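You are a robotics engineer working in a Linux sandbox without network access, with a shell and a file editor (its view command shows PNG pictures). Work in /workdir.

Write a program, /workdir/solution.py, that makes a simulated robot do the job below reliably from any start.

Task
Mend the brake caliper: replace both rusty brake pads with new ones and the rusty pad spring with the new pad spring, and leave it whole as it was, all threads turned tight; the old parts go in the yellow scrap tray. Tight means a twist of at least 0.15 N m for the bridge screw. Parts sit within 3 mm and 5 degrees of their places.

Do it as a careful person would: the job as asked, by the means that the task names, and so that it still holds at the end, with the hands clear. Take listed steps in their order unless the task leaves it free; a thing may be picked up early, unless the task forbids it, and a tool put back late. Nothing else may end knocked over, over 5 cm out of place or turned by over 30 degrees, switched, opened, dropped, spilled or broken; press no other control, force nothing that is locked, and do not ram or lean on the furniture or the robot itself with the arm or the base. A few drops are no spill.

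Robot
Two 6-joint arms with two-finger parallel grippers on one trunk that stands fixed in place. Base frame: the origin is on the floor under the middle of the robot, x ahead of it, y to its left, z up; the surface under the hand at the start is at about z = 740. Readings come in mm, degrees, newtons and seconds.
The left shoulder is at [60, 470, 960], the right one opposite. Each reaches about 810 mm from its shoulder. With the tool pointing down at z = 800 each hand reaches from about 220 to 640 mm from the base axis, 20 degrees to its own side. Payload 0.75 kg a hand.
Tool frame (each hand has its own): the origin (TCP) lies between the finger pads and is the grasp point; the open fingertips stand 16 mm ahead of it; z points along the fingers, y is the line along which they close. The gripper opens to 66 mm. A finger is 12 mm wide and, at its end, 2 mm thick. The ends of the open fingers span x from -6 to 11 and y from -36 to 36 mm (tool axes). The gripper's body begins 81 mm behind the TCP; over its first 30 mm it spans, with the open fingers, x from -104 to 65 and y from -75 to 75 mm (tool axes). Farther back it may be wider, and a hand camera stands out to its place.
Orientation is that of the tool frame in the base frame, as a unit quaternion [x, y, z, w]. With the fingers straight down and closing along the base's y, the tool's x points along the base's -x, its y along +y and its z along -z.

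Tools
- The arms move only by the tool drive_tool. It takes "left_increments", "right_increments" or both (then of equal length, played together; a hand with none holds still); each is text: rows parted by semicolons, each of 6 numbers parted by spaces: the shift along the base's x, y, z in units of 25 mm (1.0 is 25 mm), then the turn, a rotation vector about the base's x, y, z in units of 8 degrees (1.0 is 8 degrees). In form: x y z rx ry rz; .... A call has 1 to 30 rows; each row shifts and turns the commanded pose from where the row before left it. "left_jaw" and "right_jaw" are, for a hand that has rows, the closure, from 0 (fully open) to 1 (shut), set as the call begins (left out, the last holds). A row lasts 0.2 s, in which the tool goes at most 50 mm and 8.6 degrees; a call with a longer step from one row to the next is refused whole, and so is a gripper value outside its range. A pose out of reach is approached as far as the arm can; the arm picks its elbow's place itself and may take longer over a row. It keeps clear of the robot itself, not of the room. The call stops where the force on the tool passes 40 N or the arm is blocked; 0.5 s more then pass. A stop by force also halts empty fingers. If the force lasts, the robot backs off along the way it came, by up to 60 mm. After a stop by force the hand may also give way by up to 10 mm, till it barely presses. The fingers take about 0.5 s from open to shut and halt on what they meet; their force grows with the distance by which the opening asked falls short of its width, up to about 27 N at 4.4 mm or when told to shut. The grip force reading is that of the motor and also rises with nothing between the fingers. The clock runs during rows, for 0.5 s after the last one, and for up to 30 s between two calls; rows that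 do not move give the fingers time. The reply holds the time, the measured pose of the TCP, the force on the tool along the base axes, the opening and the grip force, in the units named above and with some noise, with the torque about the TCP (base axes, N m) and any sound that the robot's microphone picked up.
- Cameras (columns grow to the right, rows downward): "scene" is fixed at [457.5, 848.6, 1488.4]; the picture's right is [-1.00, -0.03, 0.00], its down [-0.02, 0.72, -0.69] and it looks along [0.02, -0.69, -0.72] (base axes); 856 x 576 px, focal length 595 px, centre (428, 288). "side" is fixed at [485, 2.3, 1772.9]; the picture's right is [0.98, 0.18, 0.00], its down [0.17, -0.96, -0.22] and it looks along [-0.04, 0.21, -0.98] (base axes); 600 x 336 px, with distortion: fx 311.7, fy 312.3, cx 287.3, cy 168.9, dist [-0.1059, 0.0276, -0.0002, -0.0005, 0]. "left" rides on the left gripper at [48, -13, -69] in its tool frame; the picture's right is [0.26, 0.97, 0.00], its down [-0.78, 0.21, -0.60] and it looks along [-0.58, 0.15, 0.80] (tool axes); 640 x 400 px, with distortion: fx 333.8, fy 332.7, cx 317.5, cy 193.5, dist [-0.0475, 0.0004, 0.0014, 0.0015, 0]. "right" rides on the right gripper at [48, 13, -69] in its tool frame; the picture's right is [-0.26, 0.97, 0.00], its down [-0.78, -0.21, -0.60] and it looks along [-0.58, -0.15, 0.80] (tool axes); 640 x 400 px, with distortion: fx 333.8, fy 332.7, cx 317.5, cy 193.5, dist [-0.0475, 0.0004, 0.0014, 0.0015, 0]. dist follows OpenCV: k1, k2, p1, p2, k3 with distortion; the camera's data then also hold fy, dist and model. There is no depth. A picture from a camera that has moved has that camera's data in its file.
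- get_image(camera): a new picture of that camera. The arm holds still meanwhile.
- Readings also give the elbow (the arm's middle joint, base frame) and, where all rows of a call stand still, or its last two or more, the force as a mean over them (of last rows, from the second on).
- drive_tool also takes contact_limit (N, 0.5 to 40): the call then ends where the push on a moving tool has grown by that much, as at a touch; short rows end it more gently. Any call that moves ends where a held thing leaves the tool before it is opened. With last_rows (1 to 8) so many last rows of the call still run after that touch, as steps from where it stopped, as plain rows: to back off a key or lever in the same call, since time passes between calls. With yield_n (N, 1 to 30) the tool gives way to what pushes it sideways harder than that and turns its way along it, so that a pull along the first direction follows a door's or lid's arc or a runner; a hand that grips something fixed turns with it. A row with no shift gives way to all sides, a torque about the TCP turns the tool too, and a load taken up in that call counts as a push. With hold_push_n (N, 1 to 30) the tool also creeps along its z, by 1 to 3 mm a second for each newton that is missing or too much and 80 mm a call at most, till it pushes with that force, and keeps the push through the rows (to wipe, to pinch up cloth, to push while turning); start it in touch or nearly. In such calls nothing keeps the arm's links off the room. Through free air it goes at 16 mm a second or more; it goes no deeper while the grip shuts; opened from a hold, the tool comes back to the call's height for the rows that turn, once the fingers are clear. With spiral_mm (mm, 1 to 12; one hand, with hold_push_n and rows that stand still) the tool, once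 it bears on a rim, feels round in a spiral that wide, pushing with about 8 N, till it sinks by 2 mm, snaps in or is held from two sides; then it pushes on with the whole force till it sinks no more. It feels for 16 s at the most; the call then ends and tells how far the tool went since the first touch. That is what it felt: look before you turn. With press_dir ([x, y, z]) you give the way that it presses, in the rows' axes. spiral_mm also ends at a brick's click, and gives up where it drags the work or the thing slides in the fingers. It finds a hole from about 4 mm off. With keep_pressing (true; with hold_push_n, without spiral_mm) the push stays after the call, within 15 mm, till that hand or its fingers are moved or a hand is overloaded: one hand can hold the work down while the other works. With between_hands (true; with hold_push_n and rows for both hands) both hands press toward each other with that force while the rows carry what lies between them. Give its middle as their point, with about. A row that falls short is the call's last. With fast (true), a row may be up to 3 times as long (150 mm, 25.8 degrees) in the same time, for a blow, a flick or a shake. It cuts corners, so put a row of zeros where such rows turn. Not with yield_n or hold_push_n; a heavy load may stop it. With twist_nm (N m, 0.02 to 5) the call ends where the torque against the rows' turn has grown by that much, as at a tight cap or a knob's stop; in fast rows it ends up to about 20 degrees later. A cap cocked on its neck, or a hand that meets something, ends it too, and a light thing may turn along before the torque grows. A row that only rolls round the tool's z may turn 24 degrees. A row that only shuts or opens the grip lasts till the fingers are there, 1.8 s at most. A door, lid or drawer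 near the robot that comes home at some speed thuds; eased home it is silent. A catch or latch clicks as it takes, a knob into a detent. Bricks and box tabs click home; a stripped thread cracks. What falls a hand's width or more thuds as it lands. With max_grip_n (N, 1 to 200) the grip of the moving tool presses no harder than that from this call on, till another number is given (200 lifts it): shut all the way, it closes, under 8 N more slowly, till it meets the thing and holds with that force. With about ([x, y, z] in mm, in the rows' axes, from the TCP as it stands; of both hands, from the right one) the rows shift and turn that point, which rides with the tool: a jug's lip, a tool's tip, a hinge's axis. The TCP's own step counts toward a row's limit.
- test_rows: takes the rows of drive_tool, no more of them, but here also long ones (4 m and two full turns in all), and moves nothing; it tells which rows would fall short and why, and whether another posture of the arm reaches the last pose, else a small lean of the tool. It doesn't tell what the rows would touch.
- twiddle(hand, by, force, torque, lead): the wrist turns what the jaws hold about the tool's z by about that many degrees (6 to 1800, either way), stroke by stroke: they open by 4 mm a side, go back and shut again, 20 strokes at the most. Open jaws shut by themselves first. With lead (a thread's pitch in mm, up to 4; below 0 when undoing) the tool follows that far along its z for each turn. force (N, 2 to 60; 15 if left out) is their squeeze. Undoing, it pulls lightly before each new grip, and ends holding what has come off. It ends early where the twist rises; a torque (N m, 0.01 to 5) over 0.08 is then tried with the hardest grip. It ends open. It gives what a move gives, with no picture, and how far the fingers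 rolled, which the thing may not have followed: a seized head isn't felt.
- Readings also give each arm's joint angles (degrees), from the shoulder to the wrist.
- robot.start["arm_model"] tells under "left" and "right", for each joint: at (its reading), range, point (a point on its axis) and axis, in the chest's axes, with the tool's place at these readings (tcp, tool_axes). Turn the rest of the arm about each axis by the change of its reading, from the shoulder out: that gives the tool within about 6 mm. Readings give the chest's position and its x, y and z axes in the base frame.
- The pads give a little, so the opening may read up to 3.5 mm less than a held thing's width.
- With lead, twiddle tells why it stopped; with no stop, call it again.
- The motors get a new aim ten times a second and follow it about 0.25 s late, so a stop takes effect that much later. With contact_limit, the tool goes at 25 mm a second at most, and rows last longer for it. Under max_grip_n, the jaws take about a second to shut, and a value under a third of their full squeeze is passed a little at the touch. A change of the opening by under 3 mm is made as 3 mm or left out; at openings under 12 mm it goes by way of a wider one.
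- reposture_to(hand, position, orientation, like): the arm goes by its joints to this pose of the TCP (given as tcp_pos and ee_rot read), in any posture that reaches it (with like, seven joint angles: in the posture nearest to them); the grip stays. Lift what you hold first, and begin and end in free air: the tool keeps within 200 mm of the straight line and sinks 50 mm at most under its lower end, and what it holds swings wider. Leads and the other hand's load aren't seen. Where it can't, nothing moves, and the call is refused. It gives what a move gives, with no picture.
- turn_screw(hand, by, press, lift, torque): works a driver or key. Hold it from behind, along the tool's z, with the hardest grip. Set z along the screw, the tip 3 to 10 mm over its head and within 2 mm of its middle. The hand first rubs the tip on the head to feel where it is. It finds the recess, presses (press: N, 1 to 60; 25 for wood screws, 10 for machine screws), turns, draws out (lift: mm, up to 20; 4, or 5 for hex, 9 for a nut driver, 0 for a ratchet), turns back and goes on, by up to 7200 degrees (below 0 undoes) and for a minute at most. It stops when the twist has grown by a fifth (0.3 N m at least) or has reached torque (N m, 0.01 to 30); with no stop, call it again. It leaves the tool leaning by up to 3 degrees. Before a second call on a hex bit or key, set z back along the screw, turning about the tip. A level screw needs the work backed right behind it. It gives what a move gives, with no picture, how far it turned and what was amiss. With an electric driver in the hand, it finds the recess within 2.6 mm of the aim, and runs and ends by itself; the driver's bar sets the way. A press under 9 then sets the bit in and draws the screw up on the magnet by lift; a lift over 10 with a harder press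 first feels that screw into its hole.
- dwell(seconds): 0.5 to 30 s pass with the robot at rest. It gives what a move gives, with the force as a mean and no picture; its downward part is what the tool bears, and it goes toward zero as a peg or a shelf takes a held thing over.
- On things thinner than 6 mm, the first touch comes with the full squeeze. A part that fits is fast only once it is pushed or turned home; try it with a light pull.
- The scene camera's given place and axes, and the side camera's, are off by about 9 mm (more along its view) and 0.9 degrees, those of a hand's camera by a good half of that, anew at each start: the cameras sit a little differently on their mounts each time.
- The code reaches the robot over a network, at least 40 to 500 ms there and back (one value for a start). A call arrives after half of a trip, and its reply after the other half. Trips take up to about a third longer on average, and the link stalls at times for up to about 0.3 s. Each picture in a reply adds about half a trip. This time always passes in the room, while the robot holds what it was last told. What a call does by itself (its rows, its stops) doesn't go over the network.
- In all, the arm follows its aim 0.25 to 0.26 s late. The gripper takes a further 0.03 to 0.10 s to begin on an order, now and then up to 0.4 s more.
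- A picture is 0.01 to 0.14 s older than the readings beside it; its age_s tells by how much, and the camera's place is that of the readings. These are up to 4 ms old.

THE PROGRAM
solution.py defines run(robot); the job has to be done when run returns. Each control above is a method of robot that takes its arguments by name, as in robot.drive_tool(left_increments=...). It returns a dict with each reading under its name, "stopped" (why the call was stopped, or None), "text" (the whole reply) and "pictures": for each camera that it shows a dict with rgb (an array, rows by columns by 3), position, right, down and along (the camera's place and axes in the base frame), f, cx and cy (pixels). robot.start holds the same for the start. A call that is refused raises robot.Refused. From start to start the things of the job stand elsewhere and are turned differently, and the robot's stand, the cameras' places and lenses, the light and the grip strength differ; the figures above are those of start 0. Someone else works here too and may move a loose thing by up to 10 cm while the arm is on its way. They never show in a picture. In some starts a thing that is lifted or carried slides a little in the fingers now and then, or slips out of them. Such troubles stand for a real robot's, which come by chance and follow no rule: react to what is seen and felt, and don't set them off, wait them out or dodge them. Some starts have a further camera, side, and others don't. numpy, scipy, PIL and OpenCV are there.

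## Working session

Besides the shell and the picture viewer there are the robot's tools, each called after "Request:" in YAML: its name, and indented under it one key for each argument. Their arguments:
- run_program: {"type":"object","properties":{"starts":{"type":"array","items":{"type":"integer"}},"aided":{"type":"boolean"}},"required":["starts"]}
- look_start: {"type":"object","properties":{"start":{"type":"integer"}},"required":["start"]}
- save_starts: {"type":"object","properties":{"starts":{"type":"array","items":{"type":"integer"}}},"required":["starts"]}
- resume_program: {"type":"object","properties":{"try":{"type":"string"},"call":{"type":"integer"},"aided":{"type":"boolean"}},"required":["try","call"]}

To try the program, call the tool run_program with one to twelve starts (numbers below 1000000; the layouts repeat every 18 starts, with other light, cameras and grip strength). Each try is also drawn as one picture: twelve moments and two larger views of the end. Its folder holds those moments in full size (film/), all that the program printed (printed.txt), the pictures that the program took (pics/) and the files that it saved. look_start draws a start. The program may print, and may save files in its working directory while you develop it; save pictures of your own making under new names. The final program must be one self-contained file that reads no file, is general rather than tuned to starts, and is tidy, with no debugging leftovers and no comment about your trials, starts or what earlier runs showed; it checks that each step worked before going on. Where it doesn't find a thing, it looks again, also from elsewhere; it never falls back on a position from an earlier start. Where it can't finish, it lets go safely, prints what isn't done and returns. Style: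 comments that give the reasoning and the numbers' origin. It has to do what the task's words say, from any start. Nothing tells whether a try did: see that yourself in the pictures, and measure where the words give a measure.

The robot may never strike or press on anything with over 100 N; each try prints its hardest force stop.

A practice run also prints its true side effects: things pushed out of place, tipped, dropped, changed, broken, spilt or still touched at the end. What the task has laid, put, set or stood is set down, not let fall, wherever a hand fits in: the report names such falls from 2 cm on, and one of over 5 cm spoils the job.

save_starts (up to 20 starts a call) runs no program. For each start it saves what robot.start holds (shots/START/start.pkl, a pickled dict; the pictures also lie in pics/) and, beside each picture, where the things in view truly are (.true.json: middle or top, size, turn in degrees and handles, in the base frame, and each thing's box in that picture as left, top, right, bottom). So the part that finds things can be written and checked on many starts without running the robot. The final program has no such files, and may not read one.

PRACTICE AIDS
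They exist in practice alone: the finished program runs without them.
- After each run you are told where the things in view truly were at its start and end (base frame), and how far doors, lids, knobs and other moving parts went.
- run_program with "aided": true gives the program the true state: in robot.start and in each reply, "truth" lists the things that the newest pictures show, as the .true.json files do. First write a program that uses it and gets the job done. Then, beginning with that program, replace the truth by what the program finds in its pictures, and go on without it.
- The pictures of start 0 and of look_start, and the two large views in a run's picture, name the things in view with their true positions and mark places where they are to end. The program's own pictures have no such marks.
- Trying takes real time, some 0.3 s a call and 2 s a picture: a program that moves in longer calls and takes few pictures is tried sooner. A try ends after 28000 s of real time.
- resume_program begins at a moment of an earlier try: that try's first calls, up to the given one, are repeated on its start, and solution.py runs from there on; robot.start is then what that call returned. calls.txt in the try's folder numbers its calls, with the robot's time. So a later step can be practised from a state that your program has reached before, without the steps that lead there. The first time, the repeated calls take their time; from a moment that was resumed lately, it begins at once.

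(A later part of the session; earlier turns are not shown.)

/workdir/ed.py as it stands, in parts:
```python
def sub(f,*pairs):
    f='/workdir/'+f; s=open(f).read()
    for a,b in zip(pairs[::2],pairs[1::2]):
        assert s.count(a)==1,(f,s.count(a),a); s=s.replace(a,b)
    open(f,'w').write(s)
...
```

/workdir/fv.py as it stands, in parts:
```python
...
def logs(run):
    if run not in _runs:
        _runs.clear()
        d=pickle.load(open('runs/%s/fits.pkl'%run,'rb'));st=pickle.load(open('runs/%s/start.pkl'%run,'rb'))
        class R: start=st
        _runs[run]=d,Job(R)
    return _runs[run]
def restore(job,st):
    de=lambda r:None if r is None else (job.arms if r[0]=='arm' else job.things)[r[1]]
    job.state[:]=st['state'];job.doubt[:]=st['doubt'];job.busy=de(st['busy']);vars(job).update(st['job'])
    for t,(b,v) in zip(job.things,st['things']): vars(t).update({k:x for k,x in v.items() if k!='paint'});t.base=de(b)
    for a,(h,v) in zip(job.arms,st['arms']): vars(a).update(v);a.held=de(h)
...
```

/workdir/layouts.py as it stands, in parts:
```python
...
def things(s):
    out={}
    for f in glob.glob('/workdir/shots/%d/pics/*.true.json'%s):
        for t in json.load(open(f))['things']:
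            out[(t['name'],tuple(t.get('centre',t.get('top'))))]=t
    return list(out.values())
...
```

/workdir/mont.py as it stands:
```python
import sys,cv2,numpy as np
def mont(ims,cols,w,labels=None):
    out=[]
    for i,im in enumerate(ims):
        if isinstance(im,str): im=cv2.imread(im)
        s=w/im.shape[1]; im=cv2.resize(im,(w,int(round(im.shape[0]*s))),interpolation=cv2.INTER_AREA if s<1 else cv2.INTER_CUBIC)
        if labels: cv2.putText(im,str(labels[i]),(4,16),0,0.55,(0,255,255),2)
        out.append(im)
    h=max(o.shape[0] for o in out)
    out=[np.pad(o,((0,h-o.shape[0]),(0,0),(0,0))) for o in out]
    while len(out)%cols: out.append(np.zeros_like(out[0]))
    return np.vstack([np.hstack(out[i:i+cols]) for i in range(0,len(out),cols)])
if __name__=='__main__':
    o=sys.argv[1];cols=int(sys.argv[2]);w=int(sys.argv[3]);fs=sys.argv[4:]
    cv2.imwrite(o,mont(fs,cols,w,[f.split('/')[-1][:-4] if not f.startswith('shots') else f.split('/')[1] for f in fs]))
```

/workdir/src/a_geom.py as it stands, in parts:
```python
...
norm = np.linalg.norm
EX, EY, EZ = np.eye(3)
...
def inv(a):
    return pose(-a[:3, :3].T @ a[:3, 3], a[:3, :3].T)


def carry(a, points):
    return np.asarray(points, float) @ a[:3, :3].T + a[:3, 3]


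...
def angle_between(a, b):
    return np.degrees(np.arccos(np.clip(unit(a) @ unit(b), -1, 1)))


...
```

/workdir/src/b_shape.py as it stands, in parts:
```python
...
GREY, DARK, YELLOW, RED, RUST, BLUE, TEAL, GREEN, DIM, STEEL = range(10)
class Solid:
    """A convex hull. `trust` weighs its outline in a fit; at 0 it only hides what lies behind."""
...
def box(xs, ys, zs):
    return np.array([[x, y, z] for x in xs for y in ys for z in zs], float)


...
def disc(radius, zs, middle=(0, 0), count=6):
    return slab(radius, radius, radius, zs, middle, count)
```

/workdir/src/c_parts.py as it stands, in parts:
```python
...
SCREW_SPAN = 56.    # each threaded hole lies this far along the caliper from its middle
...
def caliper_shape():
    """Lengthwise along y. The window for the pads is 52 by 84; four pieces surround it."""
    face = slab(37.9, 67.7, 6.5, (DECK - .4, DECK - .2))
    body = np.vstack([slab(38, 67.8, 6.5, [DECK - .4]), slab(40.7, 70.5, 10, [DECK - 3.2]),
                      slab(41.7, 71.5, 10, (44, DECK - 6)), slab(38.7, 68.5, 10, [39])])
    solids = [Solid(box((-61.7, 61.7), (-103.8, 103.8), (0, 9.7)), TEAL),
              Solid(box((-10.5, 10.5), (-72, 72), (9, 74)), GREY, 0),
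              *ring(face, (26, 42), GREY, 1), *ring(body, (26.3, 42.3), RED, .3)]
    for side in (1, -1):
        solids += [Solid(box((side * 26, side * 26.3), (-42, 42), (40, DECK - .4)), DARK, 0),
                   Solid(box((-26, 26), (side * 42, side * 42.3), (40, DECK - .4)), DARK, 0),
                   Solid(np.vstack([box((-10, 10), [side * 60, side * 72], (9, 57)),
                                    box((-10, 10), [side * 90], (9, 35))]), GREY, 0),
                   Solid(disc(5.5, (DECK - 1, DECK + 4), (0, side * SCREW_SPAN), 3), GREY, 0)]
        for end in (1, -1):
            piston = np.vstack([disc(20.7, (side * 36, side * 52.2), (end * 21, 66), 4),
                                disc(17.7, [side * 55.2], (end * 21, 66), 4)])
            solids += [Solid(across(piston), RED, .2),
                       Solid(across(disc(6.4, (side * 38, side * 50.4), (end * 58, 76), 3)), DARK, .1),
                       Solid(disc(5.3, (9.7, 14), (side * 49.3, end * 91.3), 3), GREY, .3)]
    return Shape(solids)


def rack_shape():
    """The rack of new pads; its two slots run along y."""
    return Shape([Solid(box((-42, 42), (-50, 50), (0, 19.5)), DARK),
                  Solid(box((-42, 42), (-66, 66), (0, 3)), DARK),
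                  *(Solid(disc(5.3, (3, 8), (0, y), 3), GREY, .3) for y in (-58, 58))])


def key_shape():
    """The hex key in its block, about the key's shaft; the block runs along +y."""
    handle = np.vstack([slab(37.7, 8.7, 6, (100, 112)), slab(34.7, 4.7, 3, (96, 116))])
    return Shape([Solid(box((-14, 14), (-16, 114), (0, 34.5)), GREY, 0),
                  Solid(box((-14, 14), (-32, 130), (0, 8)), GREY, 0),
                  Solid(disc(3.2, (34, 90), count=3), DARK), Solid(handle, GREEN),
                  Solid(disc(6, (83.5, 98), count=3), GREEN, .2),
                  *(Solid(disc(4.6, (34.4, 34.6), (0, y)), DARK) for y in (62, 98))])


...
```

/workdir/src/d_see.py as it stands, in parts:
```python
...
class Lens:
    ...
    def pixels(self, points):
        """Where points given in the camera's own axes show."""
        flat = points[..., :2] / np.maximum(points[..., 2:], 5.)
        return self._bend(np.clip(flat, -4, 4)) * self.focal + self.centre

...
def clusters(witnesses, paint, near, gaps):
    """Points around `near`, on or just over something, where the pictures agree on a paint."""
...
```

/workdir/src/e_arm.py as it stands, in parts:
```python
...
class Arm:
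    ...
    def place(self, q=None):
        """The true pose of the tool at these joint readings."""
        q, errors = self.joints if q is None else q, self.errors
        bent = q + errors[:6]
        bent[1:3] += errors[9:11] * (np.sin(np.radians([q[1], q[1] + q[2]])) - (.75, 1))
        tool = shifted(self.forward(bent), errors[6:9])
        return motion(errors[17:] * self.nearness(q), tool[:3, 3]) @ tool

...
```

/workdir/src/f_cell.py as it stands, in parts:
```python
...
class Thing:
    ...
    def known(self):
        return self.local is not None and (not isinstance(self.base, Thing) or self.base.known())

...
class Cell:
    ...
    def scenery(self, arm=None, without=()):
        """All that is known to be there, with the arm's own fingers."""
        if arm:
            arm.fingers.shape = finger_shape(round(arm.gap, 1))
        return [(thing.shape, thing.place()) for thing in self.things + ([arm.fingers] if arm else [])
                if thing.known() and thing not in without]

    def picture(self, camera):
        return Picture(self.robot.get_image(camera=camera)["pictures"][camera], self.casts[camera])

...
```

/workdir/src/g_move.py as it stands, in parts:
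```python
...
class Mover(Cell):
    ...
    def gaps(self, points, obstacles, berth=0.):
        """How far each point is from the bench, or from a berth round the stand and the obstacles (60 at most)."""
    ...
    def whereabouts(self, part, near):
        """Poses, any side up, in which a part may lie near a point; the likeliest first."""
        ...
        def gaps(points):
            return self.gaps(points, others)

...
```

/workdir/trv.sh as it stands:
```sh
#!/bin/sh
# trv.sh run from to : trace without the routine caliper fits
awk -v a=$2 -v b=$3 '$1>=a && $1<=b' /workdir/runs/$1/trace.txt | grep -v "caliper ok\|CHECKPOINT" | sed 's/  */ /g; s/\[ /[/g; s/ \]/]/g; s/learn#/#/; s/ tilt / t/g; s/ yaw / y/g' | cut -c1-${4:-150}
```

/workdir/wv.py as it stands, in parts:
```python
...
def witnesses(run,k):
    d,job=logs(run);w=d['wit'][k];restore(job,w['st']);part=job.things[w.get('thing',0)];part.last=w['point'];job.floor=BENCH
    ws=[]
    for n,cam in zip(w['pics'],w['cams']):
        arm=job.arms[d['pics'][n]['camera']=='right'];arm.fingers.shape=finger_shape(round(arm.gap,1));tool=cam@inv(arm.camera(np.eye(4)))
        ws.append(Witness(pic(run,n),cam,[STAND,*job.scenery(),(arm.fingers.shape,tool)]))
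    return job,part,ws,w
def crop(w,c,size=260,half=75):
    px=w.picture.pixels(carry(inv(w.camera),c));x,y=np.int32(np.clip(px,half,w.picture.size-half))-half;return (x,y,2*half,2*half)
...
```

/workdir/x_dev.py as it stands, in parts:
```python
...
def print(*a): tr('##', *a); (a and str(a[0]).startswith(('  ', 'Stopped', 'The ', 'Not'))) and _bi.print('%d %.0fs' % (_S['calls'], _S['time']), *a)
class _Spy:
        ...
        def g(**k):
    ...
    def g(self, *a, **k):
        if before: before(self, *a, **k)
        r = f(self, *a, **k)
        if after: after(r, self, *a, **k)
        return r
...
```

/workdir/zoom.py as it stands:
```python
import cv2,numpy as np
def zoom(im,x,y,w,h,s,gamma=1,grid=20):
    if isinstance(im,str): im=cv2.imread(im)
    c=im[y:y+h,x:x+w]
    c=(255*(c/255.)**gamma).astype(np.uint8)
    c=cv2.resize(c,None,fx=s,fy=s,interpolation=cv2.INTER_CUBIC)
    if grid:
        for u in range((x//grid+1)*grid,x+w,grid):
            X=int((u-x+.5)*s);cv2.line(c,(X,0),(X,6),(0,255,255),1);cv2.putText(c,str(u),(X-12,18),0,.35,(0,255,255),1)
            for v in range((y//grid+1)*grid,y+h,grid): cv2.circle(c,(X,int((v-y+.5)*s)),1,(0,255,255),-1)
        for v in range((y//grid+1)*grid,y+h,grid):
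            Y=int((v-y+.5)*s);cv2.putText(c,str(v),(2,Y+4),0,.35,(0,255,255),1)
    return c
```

View /workdir/v/fv.png

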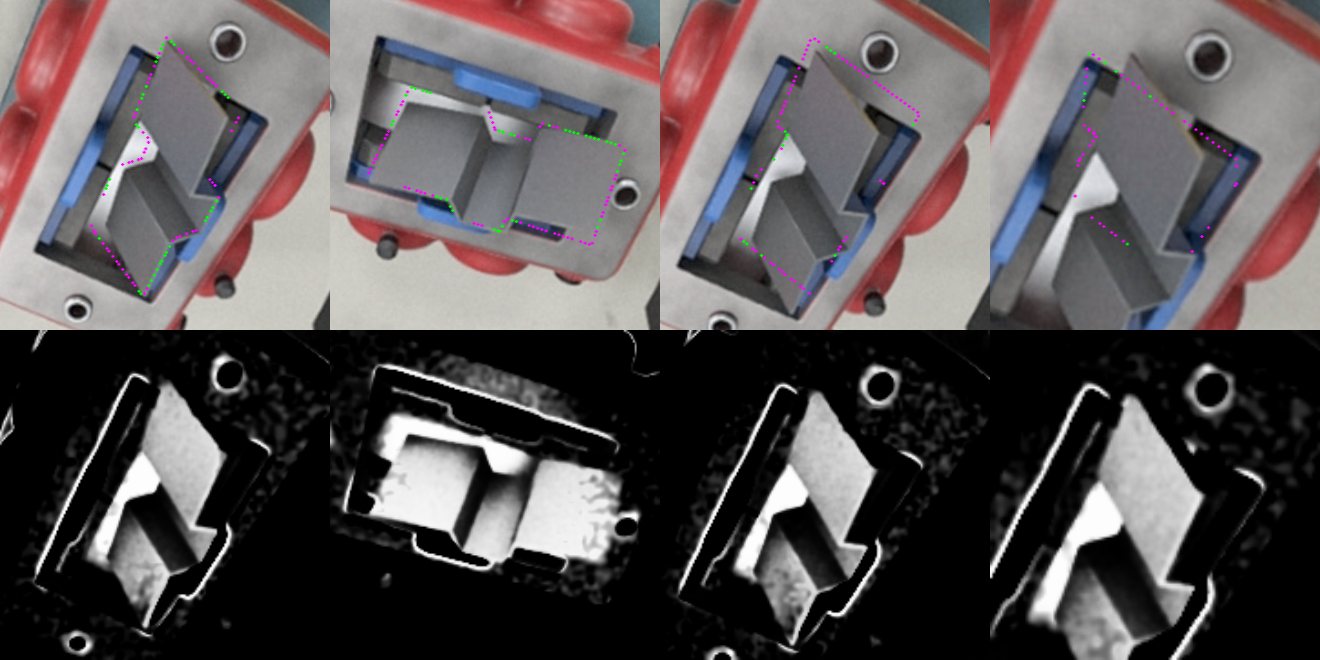

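```bash
cd /workdir && ./trv.sh 045_start51 935 1260 150 | grep -v settle | head -90
```

```text
 937 1948 #182 p174 r new spring ok 104/0.95 d 8.9/1.1 at [-68.4 -385.5 6.4] y147 t0 ERR [0.6 0.5 0.4] y0 t0
 937 1948 found True [457.9 -287.5 740.] 147
 937 1948 pick new spring right w 20 x0.0 lean 0 [24. 47. 88. 3. 45. 55.] at [-68.4 -385.5 6.4] y147 t0 ERR [0.6 0.5 0.4] y0 t0
 940 1955 #183 p175 r new spring ok 150/0.97 d 0.7/0.1 at [-68.4 -385.9 6.5] y147 t0 ERR [0.6 0.1 0.5] y0 t0
 943 1957 #184 p176 r new spring ok 156/0.94 d 0.3/0.1 at [-68.4 -386. 6.5] y147 t0 ERR [0.6 0. 0.5] y0 t0
 948 1962 #185 p177 r new spring ok 134/0.91 d 0.2/0.1 at [-68.4 -386.1 6.5] y147 t0 ERR [0.6 -0.1 0.5] y0 t0
 950 1966 shut 19.8 force 29
 952 1968 #186 p178 r new spring ok 130/0.84 d 0.0/0.8 at [-68.5 -386.5 36.8] y147 t1 ERR [0.5 -0.5 -0.2] y-1 t1
 952 1968 set_down None [370. -25. 740.] -80
 953 1971 REPLY drive_tool stopped in row 4 (right hand): the held thing left the tool; the commanded pose is now the measured one | stopped in row 4 
 954 1972 ## the new spring slipped out of the fingers; trying again
 954 1972 whereabouts new spring [454.2 -289.6 799.7]
 967 2000 wit#9 [457.9 -287. 739.8] up [0. -0. 1.]
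 969 2010 #187 p182 r new spring ok 137/0.96 d 0.7/0.6 at [-68.6 -385.6 6.4] y-33 t1 ERR [0.4 -0.6 0.4] y0 t0
 971 2013 #188 p183 r new spring ok 140/1.00 d 1.0/0.6 at [-68.6 -385.1 6.6] y-33 t0 ERR [0.4 -0.1 0.6] y-0 t0
 971 2013 located True None [-0. -0. 1.] at [-68.6 -385.1 6.6] y-33 t0 ERR [0.4 -0.1 0.6] y-0 t0
 971 2013 pick new spring right w 20 x0.0 lean 0 [24. 47. 88. 3. 46. 55.] at [-68.6 -385.1 6.6] y-33 t0 ERR [0.4 -0.1 0.6] y-0 t0
 975 2022 #189 p184 r new spring ok 152/0.99 d 0.6/0.2 at [-68.6 -385.3 6.7] y-33 t0 ERR [0.4 -0.3 0.7] y-0 t0
 977 2023 #190 p185 r new spring NO 4/0.02 d 0.0/0.0 at [-68.6 -385.3 6.7] y-33 t0 ERR [46.4 27.7 0.7] y-0 t0
 977 2023 ## the new spring is not where it was; trying again
 977 2023 whereabouts new spring [454.2 -289.6 799.7]
 991 2054 wit#10 [392.9 -325.5 739.6] up [-0. -0. 1.]
 994 2069 #191 p189 r new spring ok 137/0.96 d 0.6/0.4 at [-133.4 -424.4 6.7] y149 t0 ERR [0.6 -0.4 0.7] y-0 t0
 997 2073 #192 p190 r new spring ok 140/1.00 d 0.7/0.5 at [-133.3 -424. 6.7] y149 t0 ERR [0.7 0. 0.7] y-0 t0
 997 2073 located True None [-0. 0. 1.] at [-133.3 -424. 6.7] y149 t0 ERR [0.7 0. 0.7] y-0 t0
 997 2073 pick new spring right w 20 x0.0 lean 0 [22. 37. 107. 3. 36. 52.] at [-133.3 -424. 6.7] y149 t0 ERR [0.7 0. 0.7] y-0 t0
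1000 2080 #193 p191 r new spring ok 149/0.97 d 0.4/0.1 at [-133.2 -424.1 6.8] y149 t0 ERR [0.8 -0.1 0.8] y-0 t0
1002 2082 #194 p192 r new spring ok 153/0.96 d 0.2/0.1 at [-133.2 -424.2 6.7] y149 t0 ERR [0.8 -0.2 0.7] y-0 t0
1008 2088 #195 p193 r new spring ok 138/0.91 d 0.2/0.2 at [-133.2 -424.3 6.7] y149 t0 ERR [0.8 -0.3 0.7] y-0 t0
1010 2092 shut 19.5 force 29
1011 2094 INJECT at [-130. -423. 35.8] y149 t1 ERR [4. 1. 29.8] y-0 t0
1012 2096 ## the new spring let go; trying again
1012 2096 whereabouts new spring [395.1 -324. 769.6]
1026 2125 wit#11 [395.2 -324.7 739.] up [0. 0. 1.]
1029 2138 #196 p197 r new spring ok 136/0.96 d 0.2/0.3 at [-130.8 -423.3 6.7] y-30 t0 ERR [1.2 -0.3 0.7] y0 t0
1031 2142 #197 p198 r new spring ok 140/0.99 d 0.7/0.5 at [-130.9 -422.9 6.8] y-30 t0 ERR [1.1 0.1 0.8] y0 t0
1031 2142 located True None [0. -0. 1.] at [-130.9 -422.9 6.8] y-30 t0 ERR [1.1 0.1 0.8] y0 t0
1031 2142 pick new spring right w 20 x0.0 lean 0 [22. 38. 106. 2. 36. 51.] at [-130.9 -422.9 6.8] y-30 t0 ERR [1.1 0.1 0.8] y0 t0
1035 2150 #198 p199 r new spring ok 151/0.99 d 0.2/0.1 at [-130.9 -423. 6.8] y-30 t0 ERR [1.1 0. 0.8] y0 t0
1037 2152 #199 p200 r new spring ok 164/0.97 d 0.3/0.2 at [-130.8 -423.1 6.7] y-30 t0 ERR [1.2 -0.1 0.7] y0 t0
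1039 2154 #200 p201 r new spring ok 140/0.94 d 0.1/0.1 at [-130.8 -423.2 6.7] y-30 t0 ERR [1.2 -0.2 0.7] y0 t0
1043 2160 shut 19.0 force 29
1046 2163 #201 p202 r new spring ok 132/0.85 d 0.1/0.8 at [-128.2 -422.6 39.2] y-30 t1 ERR [1.8 0.4 0.2] y-0 t1
1046 2163 set_down None [370. -25. 740.] 100
1049 2184 REPLY drive_tool stopped in row 27 (right hand): the held thing left the tool; the commanded pose is now the measured one | stopped in row 2
1050 2185 ## the new spring slipped out of the fingers; trying again
1050 2185 whereabouts new spring [368.8 -21.6 773.]
1063 2213 wit#12 [518.9 -152.8 786.3] up [0.2 -0.7 -0.7]
1066 2227 #202 p206 r new spring NO 19/0.22 d 0.0/0.0 at [-12.6 -250.5 42.] y103 t134 ERR [148.4 -124.5 23.] y3 t90
1068 2232 #203 p207 r new spring NO 10/0.12 d 0.0/0.0 at [-12.6 -250.5 42.] y103 t134 ERR [148.4 -124.5 23.] y3 t90
1073 2246 whereabouts new spring [250. -128. 750.]
1086 2274 wit#13
1086 2274 whereabouts new spring [282. -52. 750.]
1098 2305 wit#14 [253.1 -3. 828.1] up [0.8 -0.1 -0.6]
1100 2316 #204 p216 r new spring NO 33/0.27 d 0.0/0.0 at [-279.8 -102.7 85.5] y166 t125 ERR [-118.8 23.3 66.5] y66 t90
1102 2320 #205 p217 r new spring NO 6/0.05 d 0.0/0.0 at [-279.8 -102.7 85.5] y166 t125 ERR [-118.8 23.3 66.5] y66 t90
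1131 2391 whereabouts new spring [590. 160. 750.]
1143 2416 wit#15 [536.8 100.6 824.7] up [0. -0.3 -1.] [806.7 195.8 763.2] up [0.2 -0.6 -0.8]
1145 2426 #206 p231 l new spring NO 34/0.57 d 0.0/0.0 at [8.6 4.6 78.7] y1 t165 ERR [169.6 130.6 59.7] y81 t90
1147 2431 #207 p232 l new spring NO 21/0.64 d 0.0/0.0 at [8.6 4.6 78.7] y1 t165 ERR [169.6 130.6 59.7] y81 t90
1150 2439 #208 p233 l new spring NO 24/0.49 d 0.0/0.0 at [274.5 102.1 17.3] y66 t145 ERR [435.5 228.1 -1.7] y-34 t90
1152 2441 #209 p234 l new spring NO 55/0.60 d 0.0/0.0 at [274.5 102.1 17.3] y66 t145 ERR [435.5 228.1 -1.7] y-34 t90
1191 2551 whereabouts new spring [250. 240. 750.]
1203 2577 wit#16 [434.3 368.8 769.7] up [-0.1 -0.8 0.6] [262.3 279.7 781.3] up [-0.4 0.7 0.6]
1206 2592 #210 p248 l new spring NO 35/0.33 d 0.0/0.0 at [-90.9 271.7 33.9] y-74 t56 ERR [70.1 397.7 14.9] y6 t90
1208 2597 #211 p249 l new spring NO 35/0.40 d 0.0/0.0 at [-90.9 271.7 33.9] y-74 t56 ERR [70.1 397.7 14.9] y6 t90
1212 2607 #212 p250 l new spring NO 29/0.25 d 0.0/0.0 at [-262.2 181.1 46.] y82 t57 ERR [-101.2 307.1 27.] y-18 t90
1214 2608 #213 p251 l new spring NO 28/0.24 d 0.0/0.0 at [-262.2 181.1 46.] y82 t57 ERR [-101.2 307.1 27.] y-18 t90
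1214 2608 located False None False 
1214 2608 find new spring
1229 2649 #214 p255 r new spring NO 36/0.40 d 0.0/0.0 at [320.6 -428.1 5.1] y76 t0 ERR [481.6 -302.1 -13.9] y-24 t90
1237 2670 #215 p257 r new spring NO 45/0.48 d 0.0/0.0 at [228. -419.8 5.4] y84 t0 ERR [389. -293.8 -13.6] y-16 t90
1244 2693 #216 p259 l new spring NO 38/0.41 d 0.0/0.0 at [317.7 142.7 5.5] y151 t0 ERR [478.7 268.7 -13.5] y51 t90
1252 2717 #217 p261 r new spring NO 45/0.45 d 0.0/0.0 at [225.8 -435.8 5.4] y84 t0 ERR [386.8 -309.8 -13.6] y-16 t90
1252 2717 found False False False
1252 2717 ## the new spring is nowhere to be seen; trying again
1252 2717 whereabouts new spring [368.8 -21.6 773.]
```

```bash
cd /workdir && ./trv.sh 045_start40 505 665 150 | grep -v settle | head -60
```

```text
 506 1128 #92 p79 l rusty pad ok 82/0.91 d 0.1/0.0 at [-18.5 0. 76.] y-0 t0 ERR [0.5 0. -0.] y-0 t0
 511 1133 #94 p80 l rusty pad ok 74/0.84 d 0.0/0.0 at [-18.5 0. 76.] y-0 t0 ERR [0.5 0. 0.] y-0 t0
 515 1140 shut 4.6 force 20
 518 1145 #95 p81 l rusty pad ok 58/0.88 d 0.6/0.3 at [-18.3 2.9 140.3] y-0 t0 ERR [-0.3 0.9 0.3] y-0 t2
 520 1155 INJECT at [-21.8 187.9 136.7] y-0 t1 ERR [-3.8 185.9 -3.3] y-0 t2
 522 1157 ## the rusty pad let go; trying again
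 522 1157 whereabouts rusty pad [459.4 238.6 878.1]
 535 1186 wit#1 [529.5 394.7 758.] up [-0.9 0.2 -0.3]
 538 1198 #96 p85 l rusty pad ok 76/0.89 d 2.6/8.1 at [50.6 345.5 20.7] y66 t100 ERR [2.6 2.5 7.7] y-36 t86
 541 1203 #97 p86 l rusty pad ok 51/0.64 d 5.1/4.7 at [51.5 344. 16.3] y47 t96 ERR [3.5 1. 3.3] y-55 t86
 541 1203 located True scrap tray [-1. 0.1 -0.1] at [51.5 344. 16.3] y47 t96 ERR [3.5 1. 3.3] y-55 t86
 543 1208 #98 p87 l scrap tray ok 175/0.98 d 3.9/0.7 at [11.6 281.9 22.1] y2 t0 ERR [0.6 -2.1 2.1] y1 t0
 543 1208 pick rusty pad left w 27.5 x3.0 lean 10 [-12. 47. 83. 0. 42. 63.] at [51.2 343.7 16.3] y46 t95 ERR [3.2 0.7 3.3] y-56 t86
 546 1218 #99 p88 l scrap tray ok 115/0.99 d 3.3/0.7 at [12. 282.2 21.9] y2 t0 ERR [1. -1.8 1.9] y1 t0
 546 1218 #100 p88 l rusty pad NO 16/0.50 d 0.0/0.0 at [50.8 343.4 16.3] y47 t96 ERR [2.8 0.4 3.3] y-55 t86
 549 1221 #101 p89 l scrap tray ok 126/0.99 d 0.4/0.1 at [12. 282.3 21.8] y2 t0 ERR [1. -1.7 1.8] y1 t0
 549 1221 #102 p89 l rusty pad NO 14/0.28 d 0.0/0.0 at [50.7 343.4 16.3] y47 t96 ERR [2.7 0.4 3.3] y-55 t86
 549 1221 ## the rusty pad is not where it was; trying again
 549 1221 whereabouts rusty pad [459.4 238.6 878.1]
 562 1252 wit#2 [534.9 392.3 748.3] up [-0.9 0.1 -0.4]
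 565 1263 #103 p93 l rusty pad NO 36/0.39 d 0.0/0.0 at [54.6 341.5 9.5] y91 t116 ERR [6.6 -1.5 -3.5] y-11 t86
 567 1268 #104 p94 l rusty pad ok 37/0.86 d 4.6/2.0 at [51.4 343.8 10.9] y87 t116 ERR [3.4 0.8 -2.1] y-15 t86
 567 1268 located True scrap tray [-0.9 0.1 -0.4] at [51.4 343.8 10.9] y87 t116 ERR [3.4 0.8 -2.1] y-15 t86
 570 1273 #105 p95 l scrap tray ok 183/0.99 d 2.7/0.5 at [11.9 282.6 21.9] y2 t0 ERR [0.9 -1.4 1.9] y1 t0
 570 1273 ## scrap the second rusty pad
 572 1276 #106 p96 l scrap tray ok 179/0.98 d 0.2/0.1 at [11.9 282.6 21.9] y2 t0 ERR [0.9 -1.4 1.9] y1 t0
 572 1276 pick rusty pad left w 4.5 x0.0 lean 25 [-37. 60. 46. -21. 63. -122.] at [18.5 0. 76.] y180 t0 ERR [-0.5 0. 0.] y0 t0
 576 1288 #108 p97 l rusty pad ok 79/0.92 d 0.0/0.0 at [18.5 -0. 76.] y-180 t0 ERR [-0.5 -0. -0.] y0 t0
 579 1291 #110 p98 l rusty pad ok 86/0.88 d 0.2/0.0 at [18.5 0. 76.] y-180 t0 ERR [-0.5 0. 0.] y0 t0
 581 1293 #112 p99 l rusty pad ok 83/0.86 d 0.1/0.0 at [18.5 0. 76.] y-180 t0 ERR [-0.5 0. 0.] y0 t0
 585 1300 shut 4.6 force 20
 588 1306 #113 p100 l rusty pad ok 57/0.71 d 1.8/0.9 at [20.1 0.1 142.7] y179 t1 ERR [0.1 0.1 0.7] y0 t1
 593 1325 #114 p101 l scrap tray ok 83/1.00 d 1.3/0.3 at [11.6 282.7 21.9] y2 t0 ERR [0.6 -1.3 1.9] y1 t0
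 593 1325 #115 p101 l rusty pad ok 77/0.84 d 0.2/0.5 at [-35.6 243.6 89.7] y2 t1 ERR [0.4 -0.4 0.7] y0 t0
 593 1325 set_down scrap tray [-48. -36. 36.] 0
 596 1328 #116 p102 l scrap tray ok 54/1.00 d 0.4/0.0 at [11.6 282.9 21.9] y2 t0 ERR [0.6 -1.1 1.9] y1 t0
 596 1328 #117 p102 l rusty pad ok 67/0.76 d 0.1/0.1 at [-35.5 245.1 63.] y2 t0 ERR [0.5 -0.9 1.] y-0 t1
 599 1334 release at [-34.5 246.8 36.5] y2 t0 ERR [1.5 0.8 -25.5] y-0 t1 lead [-0.2 1.8 0.6 -0.4 -1. -0.5]
 603 1339 ## fit the first new pad
 603 1339 pick new pad right w 4.5 x0.0 lean 5 [27. 61. 48. 3. 71. -65.] at [75.5 -260.4 35.4] y0 t0 ERR [-1.5 -0.4 -0.6] y0 t0
 610 1365 #118 p103 r rack ok 83/1.00 d 0.4/0.1 
 610 1365 #119 p103 r new pad ok 69/0.97 d 0.1/0.3 at [75.5 -260.6 35.4] y0 t0 ERR [-1.5 -0.6 -0.6] y0 t0
 613 1368 #120 p104 r rack ok 49/1.00 d 0.1/0.0 
 613 1368 #121 p104 r new pad ok 86/0.98 d 0.2/0.4 at [75.5 -260.8 35.4] y0 t1 ERR [-1.5 -0.8 -0.6] y0 t0
 617 1372 #122 p105 r rack ok 39/1.00 d 0.1/0.0 
 617 1372 #123 p105 r new pad ok 98/0.99 d 0.2/0.3 at [75.5 -261. 35.4] y0 t1 ERR [-1.5 -1. -0.6] y0 t0
 619 1376 shut 4.6 force 20
 622 1380 #124 p106 r new pad ok 80/0.99 d 1.3/0.2 at [75.2 -261.4 66.3] y0 t2 ERR [-1.8 -1.4 -0.7] y0 t1
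 622 1380 set_down None [370. 0. 772.] 0
 625 1389 #125 p107 r new pad ok 80/0.99 d 0.1/0.3 at [-114.7 -50.7 57.3] y-0 t0 ERR [-0.7 1.3 1.3] y-0 t0
 628 1394 release at [-112.4 -49.4 32.7] y0 t1 ERR [1.6 2.6 -23.3] y0 t0 lead [-0.1 1.6 0.1 -0.3 -0. 0.3]
 632 1400 pick new pad left w 4.5 x0.0 lean 15 [-54. 55. 62. -9. 55. 37.] at [-112.4 -49.4 32.7] y0 t0 ERR [1.6 2.6 -23.3] y0 t0
 639 1424 #126 p108 l new pad ok 72/0.96 d 0.6/0.2 at [-112.2 -49.9 32.7] y0 t0 ERR [-1.2 1.1 0.7] y0 t0
 642 1427 #127 p109 l new pad ok 95/1.00 d 0.2/0.1 at [-112.4 -49.8 32.7] y0 t0 ERR [-1.4 1.2 0.7] y0 t0
 644 1429 #128 p110 l new pad ok 98/0.99 d 0.3/0.0 at [-112.3 -49.6 32.8] y0 t0 ERR [-1.3 1.4 0.8] y0 t0
 648 1435 shut 4.6 force 20
 651 1439 #129 p111 l new pad ok 77/0.87 d 0.8/0.5 at [-113.9 -49.1 64.3] y0 t0 ERR [-0.9 0.9 1.3] y0 t0
 653 1445 #131 p112 l new pad ok 52/0.74 d 0.5/0.5 at [-17.7 11.8 196.] y0 t1 ERR [-0.7 0.8 2.] y0 t0
 656 1448 #133 p113 l new pad NO 58/0.64 d 0.0/0.0 at [-18.5 0.4 143.2] y-0 t1 ERR [-0.5 1.4 1.2] y-0 t1
 656 1448 #134 p113 l new pad ok 53/0.76 d 0.1/0.2 at [-19.2 6.2 143.9] y2 t12 ERR [-1.2 7.2 1.9] y2 t1
```

```bash
cd /workdir && cat > t_tmp.py <<'E'
from wv import *
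run='045_start51'
rows=[]
for k in (12,):
    job,part,ws,w=witnesses(run,k);c=np.array([365,-26,759.]);row=[];g=[]
    for x in ws:
        a,b,c_,d=crop(x,c,half=70)
        row.append(cv2.resize(np.uint8(x.picture.rgb[b:b+d,a:a+c_,::-1]),(330,330),interpolation=cv2.INTER_CUBIC))
        g.append(cv2.resize(np.uint8(np.dstack([x.gain[STEEL][b:b+d,a:a+c_]]*3).clip(0,1)*255),(330,330)))
    rows+=[np.hstack(row),np.hstack(g)]
    print(clusters(ws,STEEL,part.last,lambda p:job.gaps(p,job.scenery())))
cv2.imwrite('v/wv.png',np.vstack(rows))
E
python3 t_tmp.py; grep -n "whereabouts\|wit#\|located" runs/045_start51/trace.txt | sed -n 20,60p | cut -c1-150
```

```text
[[ 524.77   14.43  802.  ]
 [ 518.77 -159.57  772.  ]
 [ 260.77   38.43  826.  ]
 [ 374.77  -81.57  742.  ]
 [ 374.77  -21.57  742.  ]]
466: 898  1845  wit#7
467: 901  1860 whereabouts new spring [ 838. -452.  750.]
468: 915  1890  wit#8
469: 915  1890 located False None False 
487: 954  1972 whereabouts new spring [ 454.2 -289.6  799.7]
488: 967  2000  wit#9 [ 457.9 -287.   739.8] up [ 0. -0.  1.]
491: 971  2013 located True None [-0. -0.  1.] at [ -68.6 -385.1    6.6] yaw -33 tilt 0 ERR [ 0.4 -0.1  0.6] yaw -0 tilt 0
496: 977  2023 whereabouts new spring [ 454.2 -289.6  799.7]
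497: 991  2054  wit#10 [ 392.9 -325.5  739.6] up [-0. -0.  1.]
500: 997  2073 located True None [-0.  0.  1.] at [-133.3 -424.     6.7] yaw 149 tilt 0 ERR [0.7 0.  0.7] yaw -0 tilt 0
510:1012  2096 whereabouts new spring [ 395.1 -324.   769.6]
511:1026  2125  wit#11 [ 395.2 -324.7  739. ] up [0. 0. 1.]
514:1031  2142 located True None [ 0. -0.  1.] at [-130.9 -422.9    6.8] yaw -30 tilt 0 ERR [1.1 0.1 0.8] yaw 0 tilt 0
527:1050  2185 whereabouts new spring [368.8 -21.6 773. ]
528:1063  2213  wit#12 [ 518.9 -152.8  786.3] up [ 0.2 -0.7 -0.7]
531:1073  2246 whereabouts new spring [ 250. -128.  750.]
532:1086  2274  wit#13
533:1086  2274 whereabouts new spring [282. -52. 750.]
534:1098  2305  wit#14 [253.1  -3.  828.1] up [ 0.8 -0.1 -0.6]
537:1131  2391 whereabouts new spring [590. 160. 750.]
538:1143  2416  wit#15 [536.8 100.6 824.7] up [ 0.  -0.3 -1. ] [806.7 195.8 763.2] up [ 0.2 -0.6 -0.8]
543:1191  2551 whereabouts new spring [250. 240. 750.]
544:1203  2577  wit#16 [434.3 368.8 769.7] up [-0.1 -0.8  0.6] [262.3 279.7 781.3] up [-0.4  0.7  0.6]
549:1214  2608 located False None False 
557:1252  2717 whereabouts new spring [368.8 -21.6 773. ]
558:1266  2744  wit#17 [ 510.3 -153.6  767.5] up [ 0.3 -0.7  0.6]
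561:1275  2774 whereabouts new spring [ 250. -128.  750.]
562:1288  2802  wit#18
563:1288  2802 whereabouts new spring [282. -52. 750.]
564:1300  2834  wit#19 [253.1 -10.4 824.9] up [ 0.8  0.1 -0.6]
567:1371  3030 whereabouts new spring [266. 244. 750.]
568:1384  3062  wit#20 [434.1 364.9 771.4] up [ 0.1 -0.8  0.6]
571:1390  3080 whereabouts new spring [278. 124. 750.]
572:1403  3109  wit#21
573:1403  3109 located False None False 
581:1441  3221 whereabouts new spring [368.8 -21.6 773. ]
582:1455  3248  wit#22 [ 511.7 -153.   766.1] up [ 0.3 -0.7  0.6] [524.    8.9 798.3] up [-0.5  0.8 -0.2]
587:1469  3286 whereabouts new spring [ 250. -128.  750.]
588:1481  3313  wit#23 [ 267.5 -144.1  779. ] up [ 0.2  0.8 -0.6]
591:1494  3369 whereabouts new spring [282. -52. 750.]
592:1508  3397  wit#24 [253.1 -15.  828.4] up [ 0.8 -0.  -0.6]
```

View /workdir/v/wv.png

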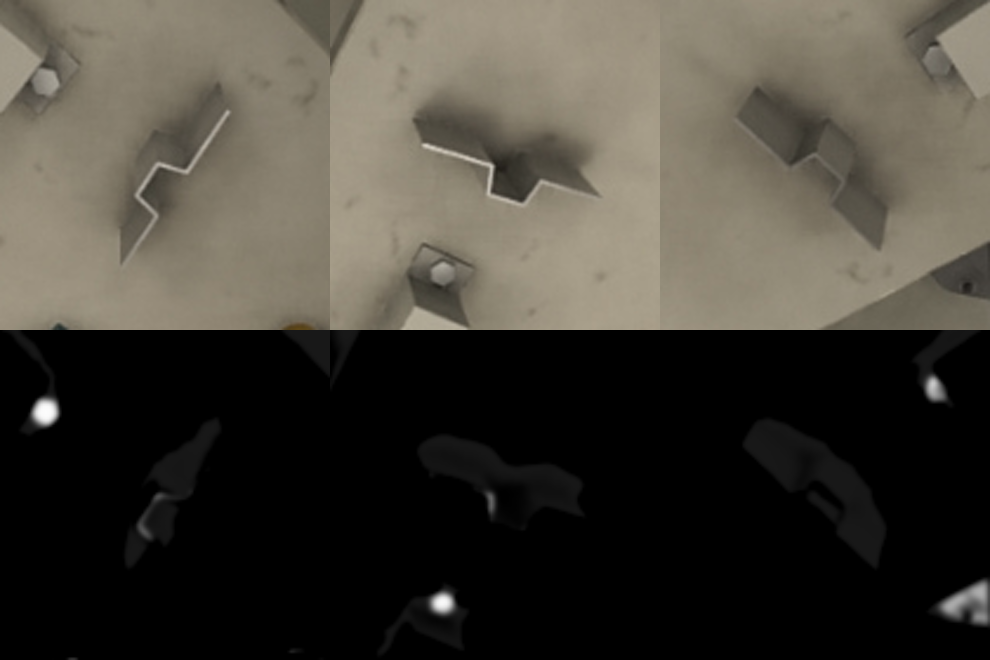

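```bash
cd /workdir && cat dev.py | head -30; cat ed.py; cat > t_wit.py <<'E'
# t_wit.py [filter] : replays all logged searches whose part was in view; prints the rank of the right pose
from wv import *
import glob,multiprocessing as mp
N={'new pad':'new brake pad','new spring':'new pad spring','rusty pad':'rusty brake pad','rusty spring':'rusty pad spring','bridge':'pad bridge'}
def one(run):
    out=[]
    try: d,job=logs(run)
    except Exception as e: return out
    for k,w in enumerate(d.get('wit',[])):
        if 'thing' not in w or not w['truth'] or len(w['pics'])<2: continue
        name=job.things[w['thing']].name
        if FILT and FILT not in name: continue
        restore(job,w['st']);known=[t.place()[:3,3] for t in job.things if t.name==name and t.known()]
        ts=[t for t in w['truth'] if t['name']==N[name] and all(norm(t['centre']-p)>12 for p in known)]
        if not ts: continue
        t=min(ts,key=lambda t:norm(np.array(t['centre'][:2])-w['point'][:2]));dist=norm(np.array(t['centre'][:2])-w['point'][:2])
        if dist>200: continue
        job,part,ws,w=witnesses(run,k);job.witnesses=lambda p:ws;t0=time.time();part.last=w['point']
        found=job.whereabouts(part,part.last)
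        errs=[(norm(carry(p,(0,0,6.3*('spring' in name)))-t['centre']),abs(angle_between(p[:3,2],EZ)-(t.get('tilt') or 0))) for p in found]
        rank=[i for i,e in enumerate(errs) if e[0]<9 and e[1]<20]
        out.append('%s:%d %s dist %.0f z %.0f tilt %s -> %s of %d %s %.0fs'%(run,k,name,dist,t['centre'][2]-740,t.get('tilt'),rank[0] if rank else 'MISS',len(found),np.round(errs[rank[0]] if rank else min(errs,default=0)),time.time()-t0))
    return out
FILT=sys.argv[1] if len(sys.argv)>1 else ''
runs=sorted(p.split('/')[1] for p in glob.glob('runs/%s*/fits.pkl'%(sys.argv[2] if len(sys.argv)>2 else '')))
with mp.Pool(2) as P:
    for o in P.imap(one,runs):
        for l in o: print(l,flush=True)
E
ls runs; time python3 t_wit.py > v/wit0.txt; cat v/wit0.txt
```

```text
import glob,pickle,json,os,sys,time
import numpy as np
np.set_printoptions(precision=2,suppress=True,linewidth=200)
def load(names=None):
    g={}
    for f in sorted(glob.glob('/workdir/src/*.py')):
        if names is None or os.path.basename(f)[0] in names: exec(compile(open(f).read(),f,'exec'),g)
    return g
globals().update({k:v for k,v in load().items() if not k.startswith('__')})
from mont import mont
from zoom import zoom
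def overlay(pic,cam,things,others=(),s=2,crop=None,gamma=.8,):
    im=(255*(pic.rgb[...,::-1]/255.)**gamma).astype(np.uint8)
    im=cv2.resize(im,None,fx=s,fy=s,interpolation=cv2.INTER_CUBIC)
    l=Outline(pic,cam,things,others,most=1000)
    if len(l.points):
        o,w=l.edges(4); ok=((abs(o)<1.2)&(w>.2)).any(1)
        for p,k in zip(l.pixels,ok): cv2.circle(im,tuple(np.int32(((p+.5)*s-.5)*16)),14,(0,255,0) if k else (255,0,255),-1,cv2.LINE_AA,4)
    if crop: x,y,w,h=[int(c*s) for c in crop]; im=im[y:y+h,x:x+w]
    return im
def tool_of(r,h): return pose(r[h+'_tcp_pos'],Rotation.from_quat(r[h+'_ee_rot']).as_matrix())
def sub(f,*pairs):
    f='/workdir/'+f; s=open(f).read()
    for a,b in zip(pairs[::2],pairs[1::2]):
        assert s.count(a)==1,(f,s.count(a),a); s=s.replace(a,b)
    open(f,'w').write(s)
def between(f,a,b,new):
    f='/workdir/'+f; s=open(f).read(); assert s.count(a)==1,(f,s.count(a),a); i=s.index(a); j=s.index(b,i) if b else len(s); open(f,'w').write(s[:i]+new+s[j:])
032_start11
032_start15
032_start7
039_start0
039_start11
039_start19
039_start2
039_start21
039_start31
039_start34
039_start35
044_start18
044_start20
044_start22
044_start23
044_start25
044_start27
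044_start30
044_start33
044_start37
044_start52
045_start36
045_start38
045_start40
045_start41
045_start45
045_start51
045_start55
045_start61
032_start11:0 bridge dist 3 z 104 tilt 0 -> 0 of 3 [8. 0.] 6s
032_start11:3 rusty spring dist 129 z 103 tilt 54 -> MISS of 2 [ 7. 54.] 3s
032_start11:4 rusty spring dist 32 z 105 tilt 62 -> MISS of 1 [16. 49.] 4s
032_start15:0 new pad dist 12 z 32 tilt 0 -> 0 of 1 [5. 0.] 2s
032_start15:1 new spring dist 19 z 9 tilt 3 -> 0 of 1 [4. 0.] 3s
032_start15:2 new spring dist 87 z 6 tilt 0 -> 0 of 2 [6. 1.] 6s
032_start15:3 new spring dist 35 z 9 tilt 4 -> 0 of 1 [5. 1.] 2s
039_start11:0 rusty spring dist 79 z 6 tilt 0 -> 0 of 1 [2. 0.] 3s
039_start19:0 new spring dist 8 z 6 tilt 0 -> 0 of 2 [3. 0.] 7s
039_start2:0 rusty pad dist 1 z 76 tilt 0 -> 0 of 2 [2. 0.] 2s
044_start18:0 rusty pad dist 148 z 9 tilt 86 -> 0 of 1 [4. 1.] 2s
044_start18:1 rusty pad dist 151 z 10 tilt 86 -> 0 of 2 [4. 1.] 3s
044_start18:2 rusty pad dist 9 z 7 tilt 90 -> 0 of 1 [3. 2.] 2s
044_start18:3 rusty pad dist 56 z 12 tilt 89 -> MISS of 0 0 4s
044_start18:4 new spring dist 23 z 6 tilt 0 -> 0 of 1 [4. 1.] 3s
044_start22:0 rusty pad dist 8 z 76 tilt 0 -> 0 of 2 [7. 0.] 3s
044_start22:5 rusty pad dist 8 z 76 tilt 0 -> 0 of 2 [7. 0.] 3s
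044_start22:10 rusty pad dist 8 z 76 tilt 0 -> 0 of 2 [7. 0.] 3s
044_start22:15 rusty pad dist 8 z 76 tilt 0 -> 0 of 2 [7. 0.] 2s
044_start22:20 rusty pad dist 8 z 76 tilt 0 -> 0 of 1 [7. 0.] 2s
044_start23:0 new pad dist 1 z 36 tilt 0 -> 0 of 2 [2. 0.] 1s
044_start23:2 new pad dist 55 z 36 tilt 0 -> 0 of 1 [3. 0.] 1s
045_start36:0 rusty pad dist 6 z 111 tilt 26 -> 0 of 1 [ 5. 15.] 2s
045_start36:1 new spring dist 28 z 100 tilt 119 -> MISS of 2 [11. 32.] 8s
045_start36:6 new spring dist 28 z 100 tilt 119 -> MISS of 2 [ 7. 99.] 8s
045_start36:11 new spring dist 28 z 100 tilt 119 -> MISS of 1 [ 9. 39.] 7s
045_start38:0 rusty spring dist 3 z 96 tilt 0 -> 0 of 2 [2. 0.] 4s
045_start38:1 rusty spring dist 27 z 6 tilt 180 -> 0 of 1 [3. 0.] 3s
045_start40:0 rusty spring dist 7 z 96 tilt 0 -> 0 of 2 [6. 0.] 3s
045_start40:1 rusty pad dist 167 z 13 tilt 86 -> 0 of 1 [8. 1.] 1s
045_start40:2 rusty pad dist 167 z 13 tilt 86 -> MISS of 1 [ 9. 32.] 2s
045_start40:3 new pad dist 23 z 32 tilt 0 -> 0 of 1 [7. 0.] 2s
045_start40:4 new pad dist 8 z 36 tilt 0 -> 0 of 2 [7. 0.] 2s
045_start40:5 new pad dist 6 z 36 tilt 0 -> 0 of 2 [7. 0.] 1s
045_start41:0 rusty spring dist 85 z 6 tilt 0 -> 0 of 1 [6. 1.] 3s
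045_start41:1 rusty pad dist 3 z 76 tilt 0 -> 0 of 2 [4. 0.] 2s
045_start41:2 new pad dist 5 z 36 tilt 0 -> 0 of 2 [5. 0.] 1s
045_start41:3 new pad dist 6 z 36 tilt 0 -> 0 of 1 [6. 0.] 1s
045_start41:4 new pad dist 68 z 19 tilt 86 -> 0 of 1 [5. 2.] 2s
045_start41:5 new pad dist 20 z 19 tilt 86 -> 0 of 1 [5. 0.] 2s
045_start45:0 rusty pad dist 7 z 76 tilt 0 -> 0 of 2 [7. 0.] 2s
045_start45:1 new pad dist 5 z 36 tilt 0 -> 0 of 2 [6. 0.] 1s
045_start51:0 rusty spring dist 5 z 96 tilt 0 -> 0 of 2 [5. 0.] 3s
045_start51:1 new pad dist 52 z 7 tilt 90 -> 0 of 1 [3. 1.] 2s
045_start51:2 new pad dist 5 z 7 tilt 90 -> 0 of 1 [3. 2.] 1s
045_start51:3 new pad dist 7 z 32 tilt 0 -> 0 of 1 [4. 1.] 2s
045_start51:9 new spring dist 5 z 6 tilt 0 -> 0 of 1 [3. 1.] 2s
045_start51:10 new spring dist 72 z 6 tilt 0 -> 0 of 1 [2. 1.] 4s
045_start51:11 new spring dist 2 z 6 tilt 0 -> 0 of 1 [3. 1.] 7s
045_start51:12 new spring dist 7 z 19 tilt 90 -> MISS of 1 [197.  39.] 7s
045_start51:13 new spring dist 153 z 19 tilt 90 -> MISS of 1 [146.  61.] 7s
045_start51:14 new spring dist 86 z 19 tilt 90 -> MISS of 1 [132.  37.] 7s
045_start51:17 new spring dist 7 z 19 tilt 90 -> MISS of 1 [197.  39.] 6s
045_start51:18 new spring dist 153 z 19 tilt 90 -> MISS of 0 0 5s
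045_start51:19 new spring dist 86 z 19 tilt 90 -> MISS of 1 [135.  34.] 5s
045_start51:21 new spring dist 173 z 19 tilt 90 -> MISS of 0 0 3s
045_start51:22 new spring dist 7 z 19 tilt 90 -> MISS of 2 [166.  14.] 5s
045_start51:23 new spring dist 153 z 19 tilt 90 -> MISS of 0 0 5s
045_start51:24 new spring dist 86 z 19 tilt 90 -> MISS of 1 [135.  35.] 5s
045_start51:26 new spring dist 173 z 19 tilt 90 -> 1 of 2 [3. 1.] 5s
045_start51:27 new spring dist 7 z 19 tilt 90 -> MISS of 2 [167.   5.] 5s
045_start51:28 new spring dist 153 z 19 tilt 90 -> MISS of 1 [100.  73.] 5s
045_start51:29 new spring dist 87 z 19 tilt 90 -> MISS of 0 0 5s
045_start51:31 new spring dist 173 z 19 tilt 90 -> MISS of 1 [ 8. 73.] 3s
045_start51:32 new spring dist 7 z 19 tilt 90 -> MISS of 2 [168.   2.] 5s
045_start51:33 new spring dist 153 z 19 tilt 90 -> 0 of 1 [6. 0.] 3s
045_start55:0 rusty spring dist 73 z 15 tilt 29 -> 0 of 1 [5. 3.] 3s
045_start55:1 rusty spring dist 74 z 7 tilt 173 -> 0 of 1 [3. 0.] 3s
045_start55:2 rusty spring dist 80 z 7 tilt 173 -> 0 of 1 [4. 0.] 3s
045_start55:3 rusty spring dist 4 z 10 tilt 180 -> 0 of 1 [5. 1.] 2s
045_start55:4 rusty spring dist 3 z 10 tilt 180 -> 0 of 1 [4. 2.] 2s
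045_start55:5 rusty pad dist 5 z 76 tilt 0 -> 0 of 2 [4. 0.] 3s
045_start61:0 rusty pad dist 4 z 76 tilt 0 -> 0 of 3 [2. 0.] 5s
045_start61:1 new pad dist 38 z 102 tilt 73 -> 1 of 2 [3. 3.] 3s
045_start61:2 new pad dist 2 z 7 tilt 90 -> 0 of 1 [3. 0.] 1s
045_start61:3 new pad dist 2 z 7 tilt 90 -> 0 of 1 [2. 3.] 1s
045_start61:4 new pad dist 2 z 7 tilt 90 -> 0 of 1 [2. 1.] 2s
045_start61:5 new pad dist 9 z 32 tilt 0 -> MISS of 0 0 0s
045_start61:6 new pad dist 57 z 32 tilt 0 -> 0 of 1 [3. 0.] 2s
real	3m35.611s
user	6m6.956s
sys	0m2.217s
```

```bash
cd /workdir && cp -r src src_045 && python3 - <<'E'
from ed import *
sub('src/c_parts.py',
"Solid(box((-10.5, 10.5), (-72, 72), (9, 74)), GREY, 0)","Solid(box((-10.5, 10.5), (-72, 72), (9, 74)), STEEL, 0)",
"box((-10, 10), [side * 90], (9, 35))]), GREY, 0)","box((-10, 10), [side * 90], (9, 35))]), STEEL, 0)",
"(0, side * SCREW_SPAN), 3), GREY, 0)","(0, side * SCREW_SPAN), 3), STEEL, 0)",
"(side * 49.3, end * 91.3), 3), GREY, .3)","(side * 49.3, end * 91.3), 3), STEEL, .3)",
"(3, 8), (0, y), 3), GREY, .3)","(3, 8), (0, y), 3), STEEL, .3)",
"                  Solid(disc(3.2, (34, 90), count=3), DARK), Solid(handle, GREEN),","                  *(Solid(disc(5.5, (8, 13), (0, y), 3), STEEL, 0) for y in (-24, 122)),\n                  Solid(disc(3.2, (34, 90), count=3), DARK), Solid(handle, GREEN),")
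E
cat > t_tmp.py <<'E'
from wv import *
rows=[]
for run,k in (('045_start51',12),('045_start36',6)):
    job,part,ws,w=witnesses(run,k)
    for x in ws[:1]:
        im=np.uint8(x.picture.rgb[...,::-1]).copy()
        for s,p in job.scenery():
            for so in s.solids:
                if so.paint==STEEL:
                    for px in x.picture.pixels(carry(inv(x.camera)@p,so.points)): cv2.circle(im,tuple(np.int32(px)),1,(255,0,255),-1)
        rows.append(np.hstack([im,np.uint8(np.dstack([x.gain[STEEL]]*3).clip(0,1)*255)]))
cv2.imwrite('v/wv.png',np.vstack(rows))
E
python3 t_tmp.py
```

```text
(no output)
```

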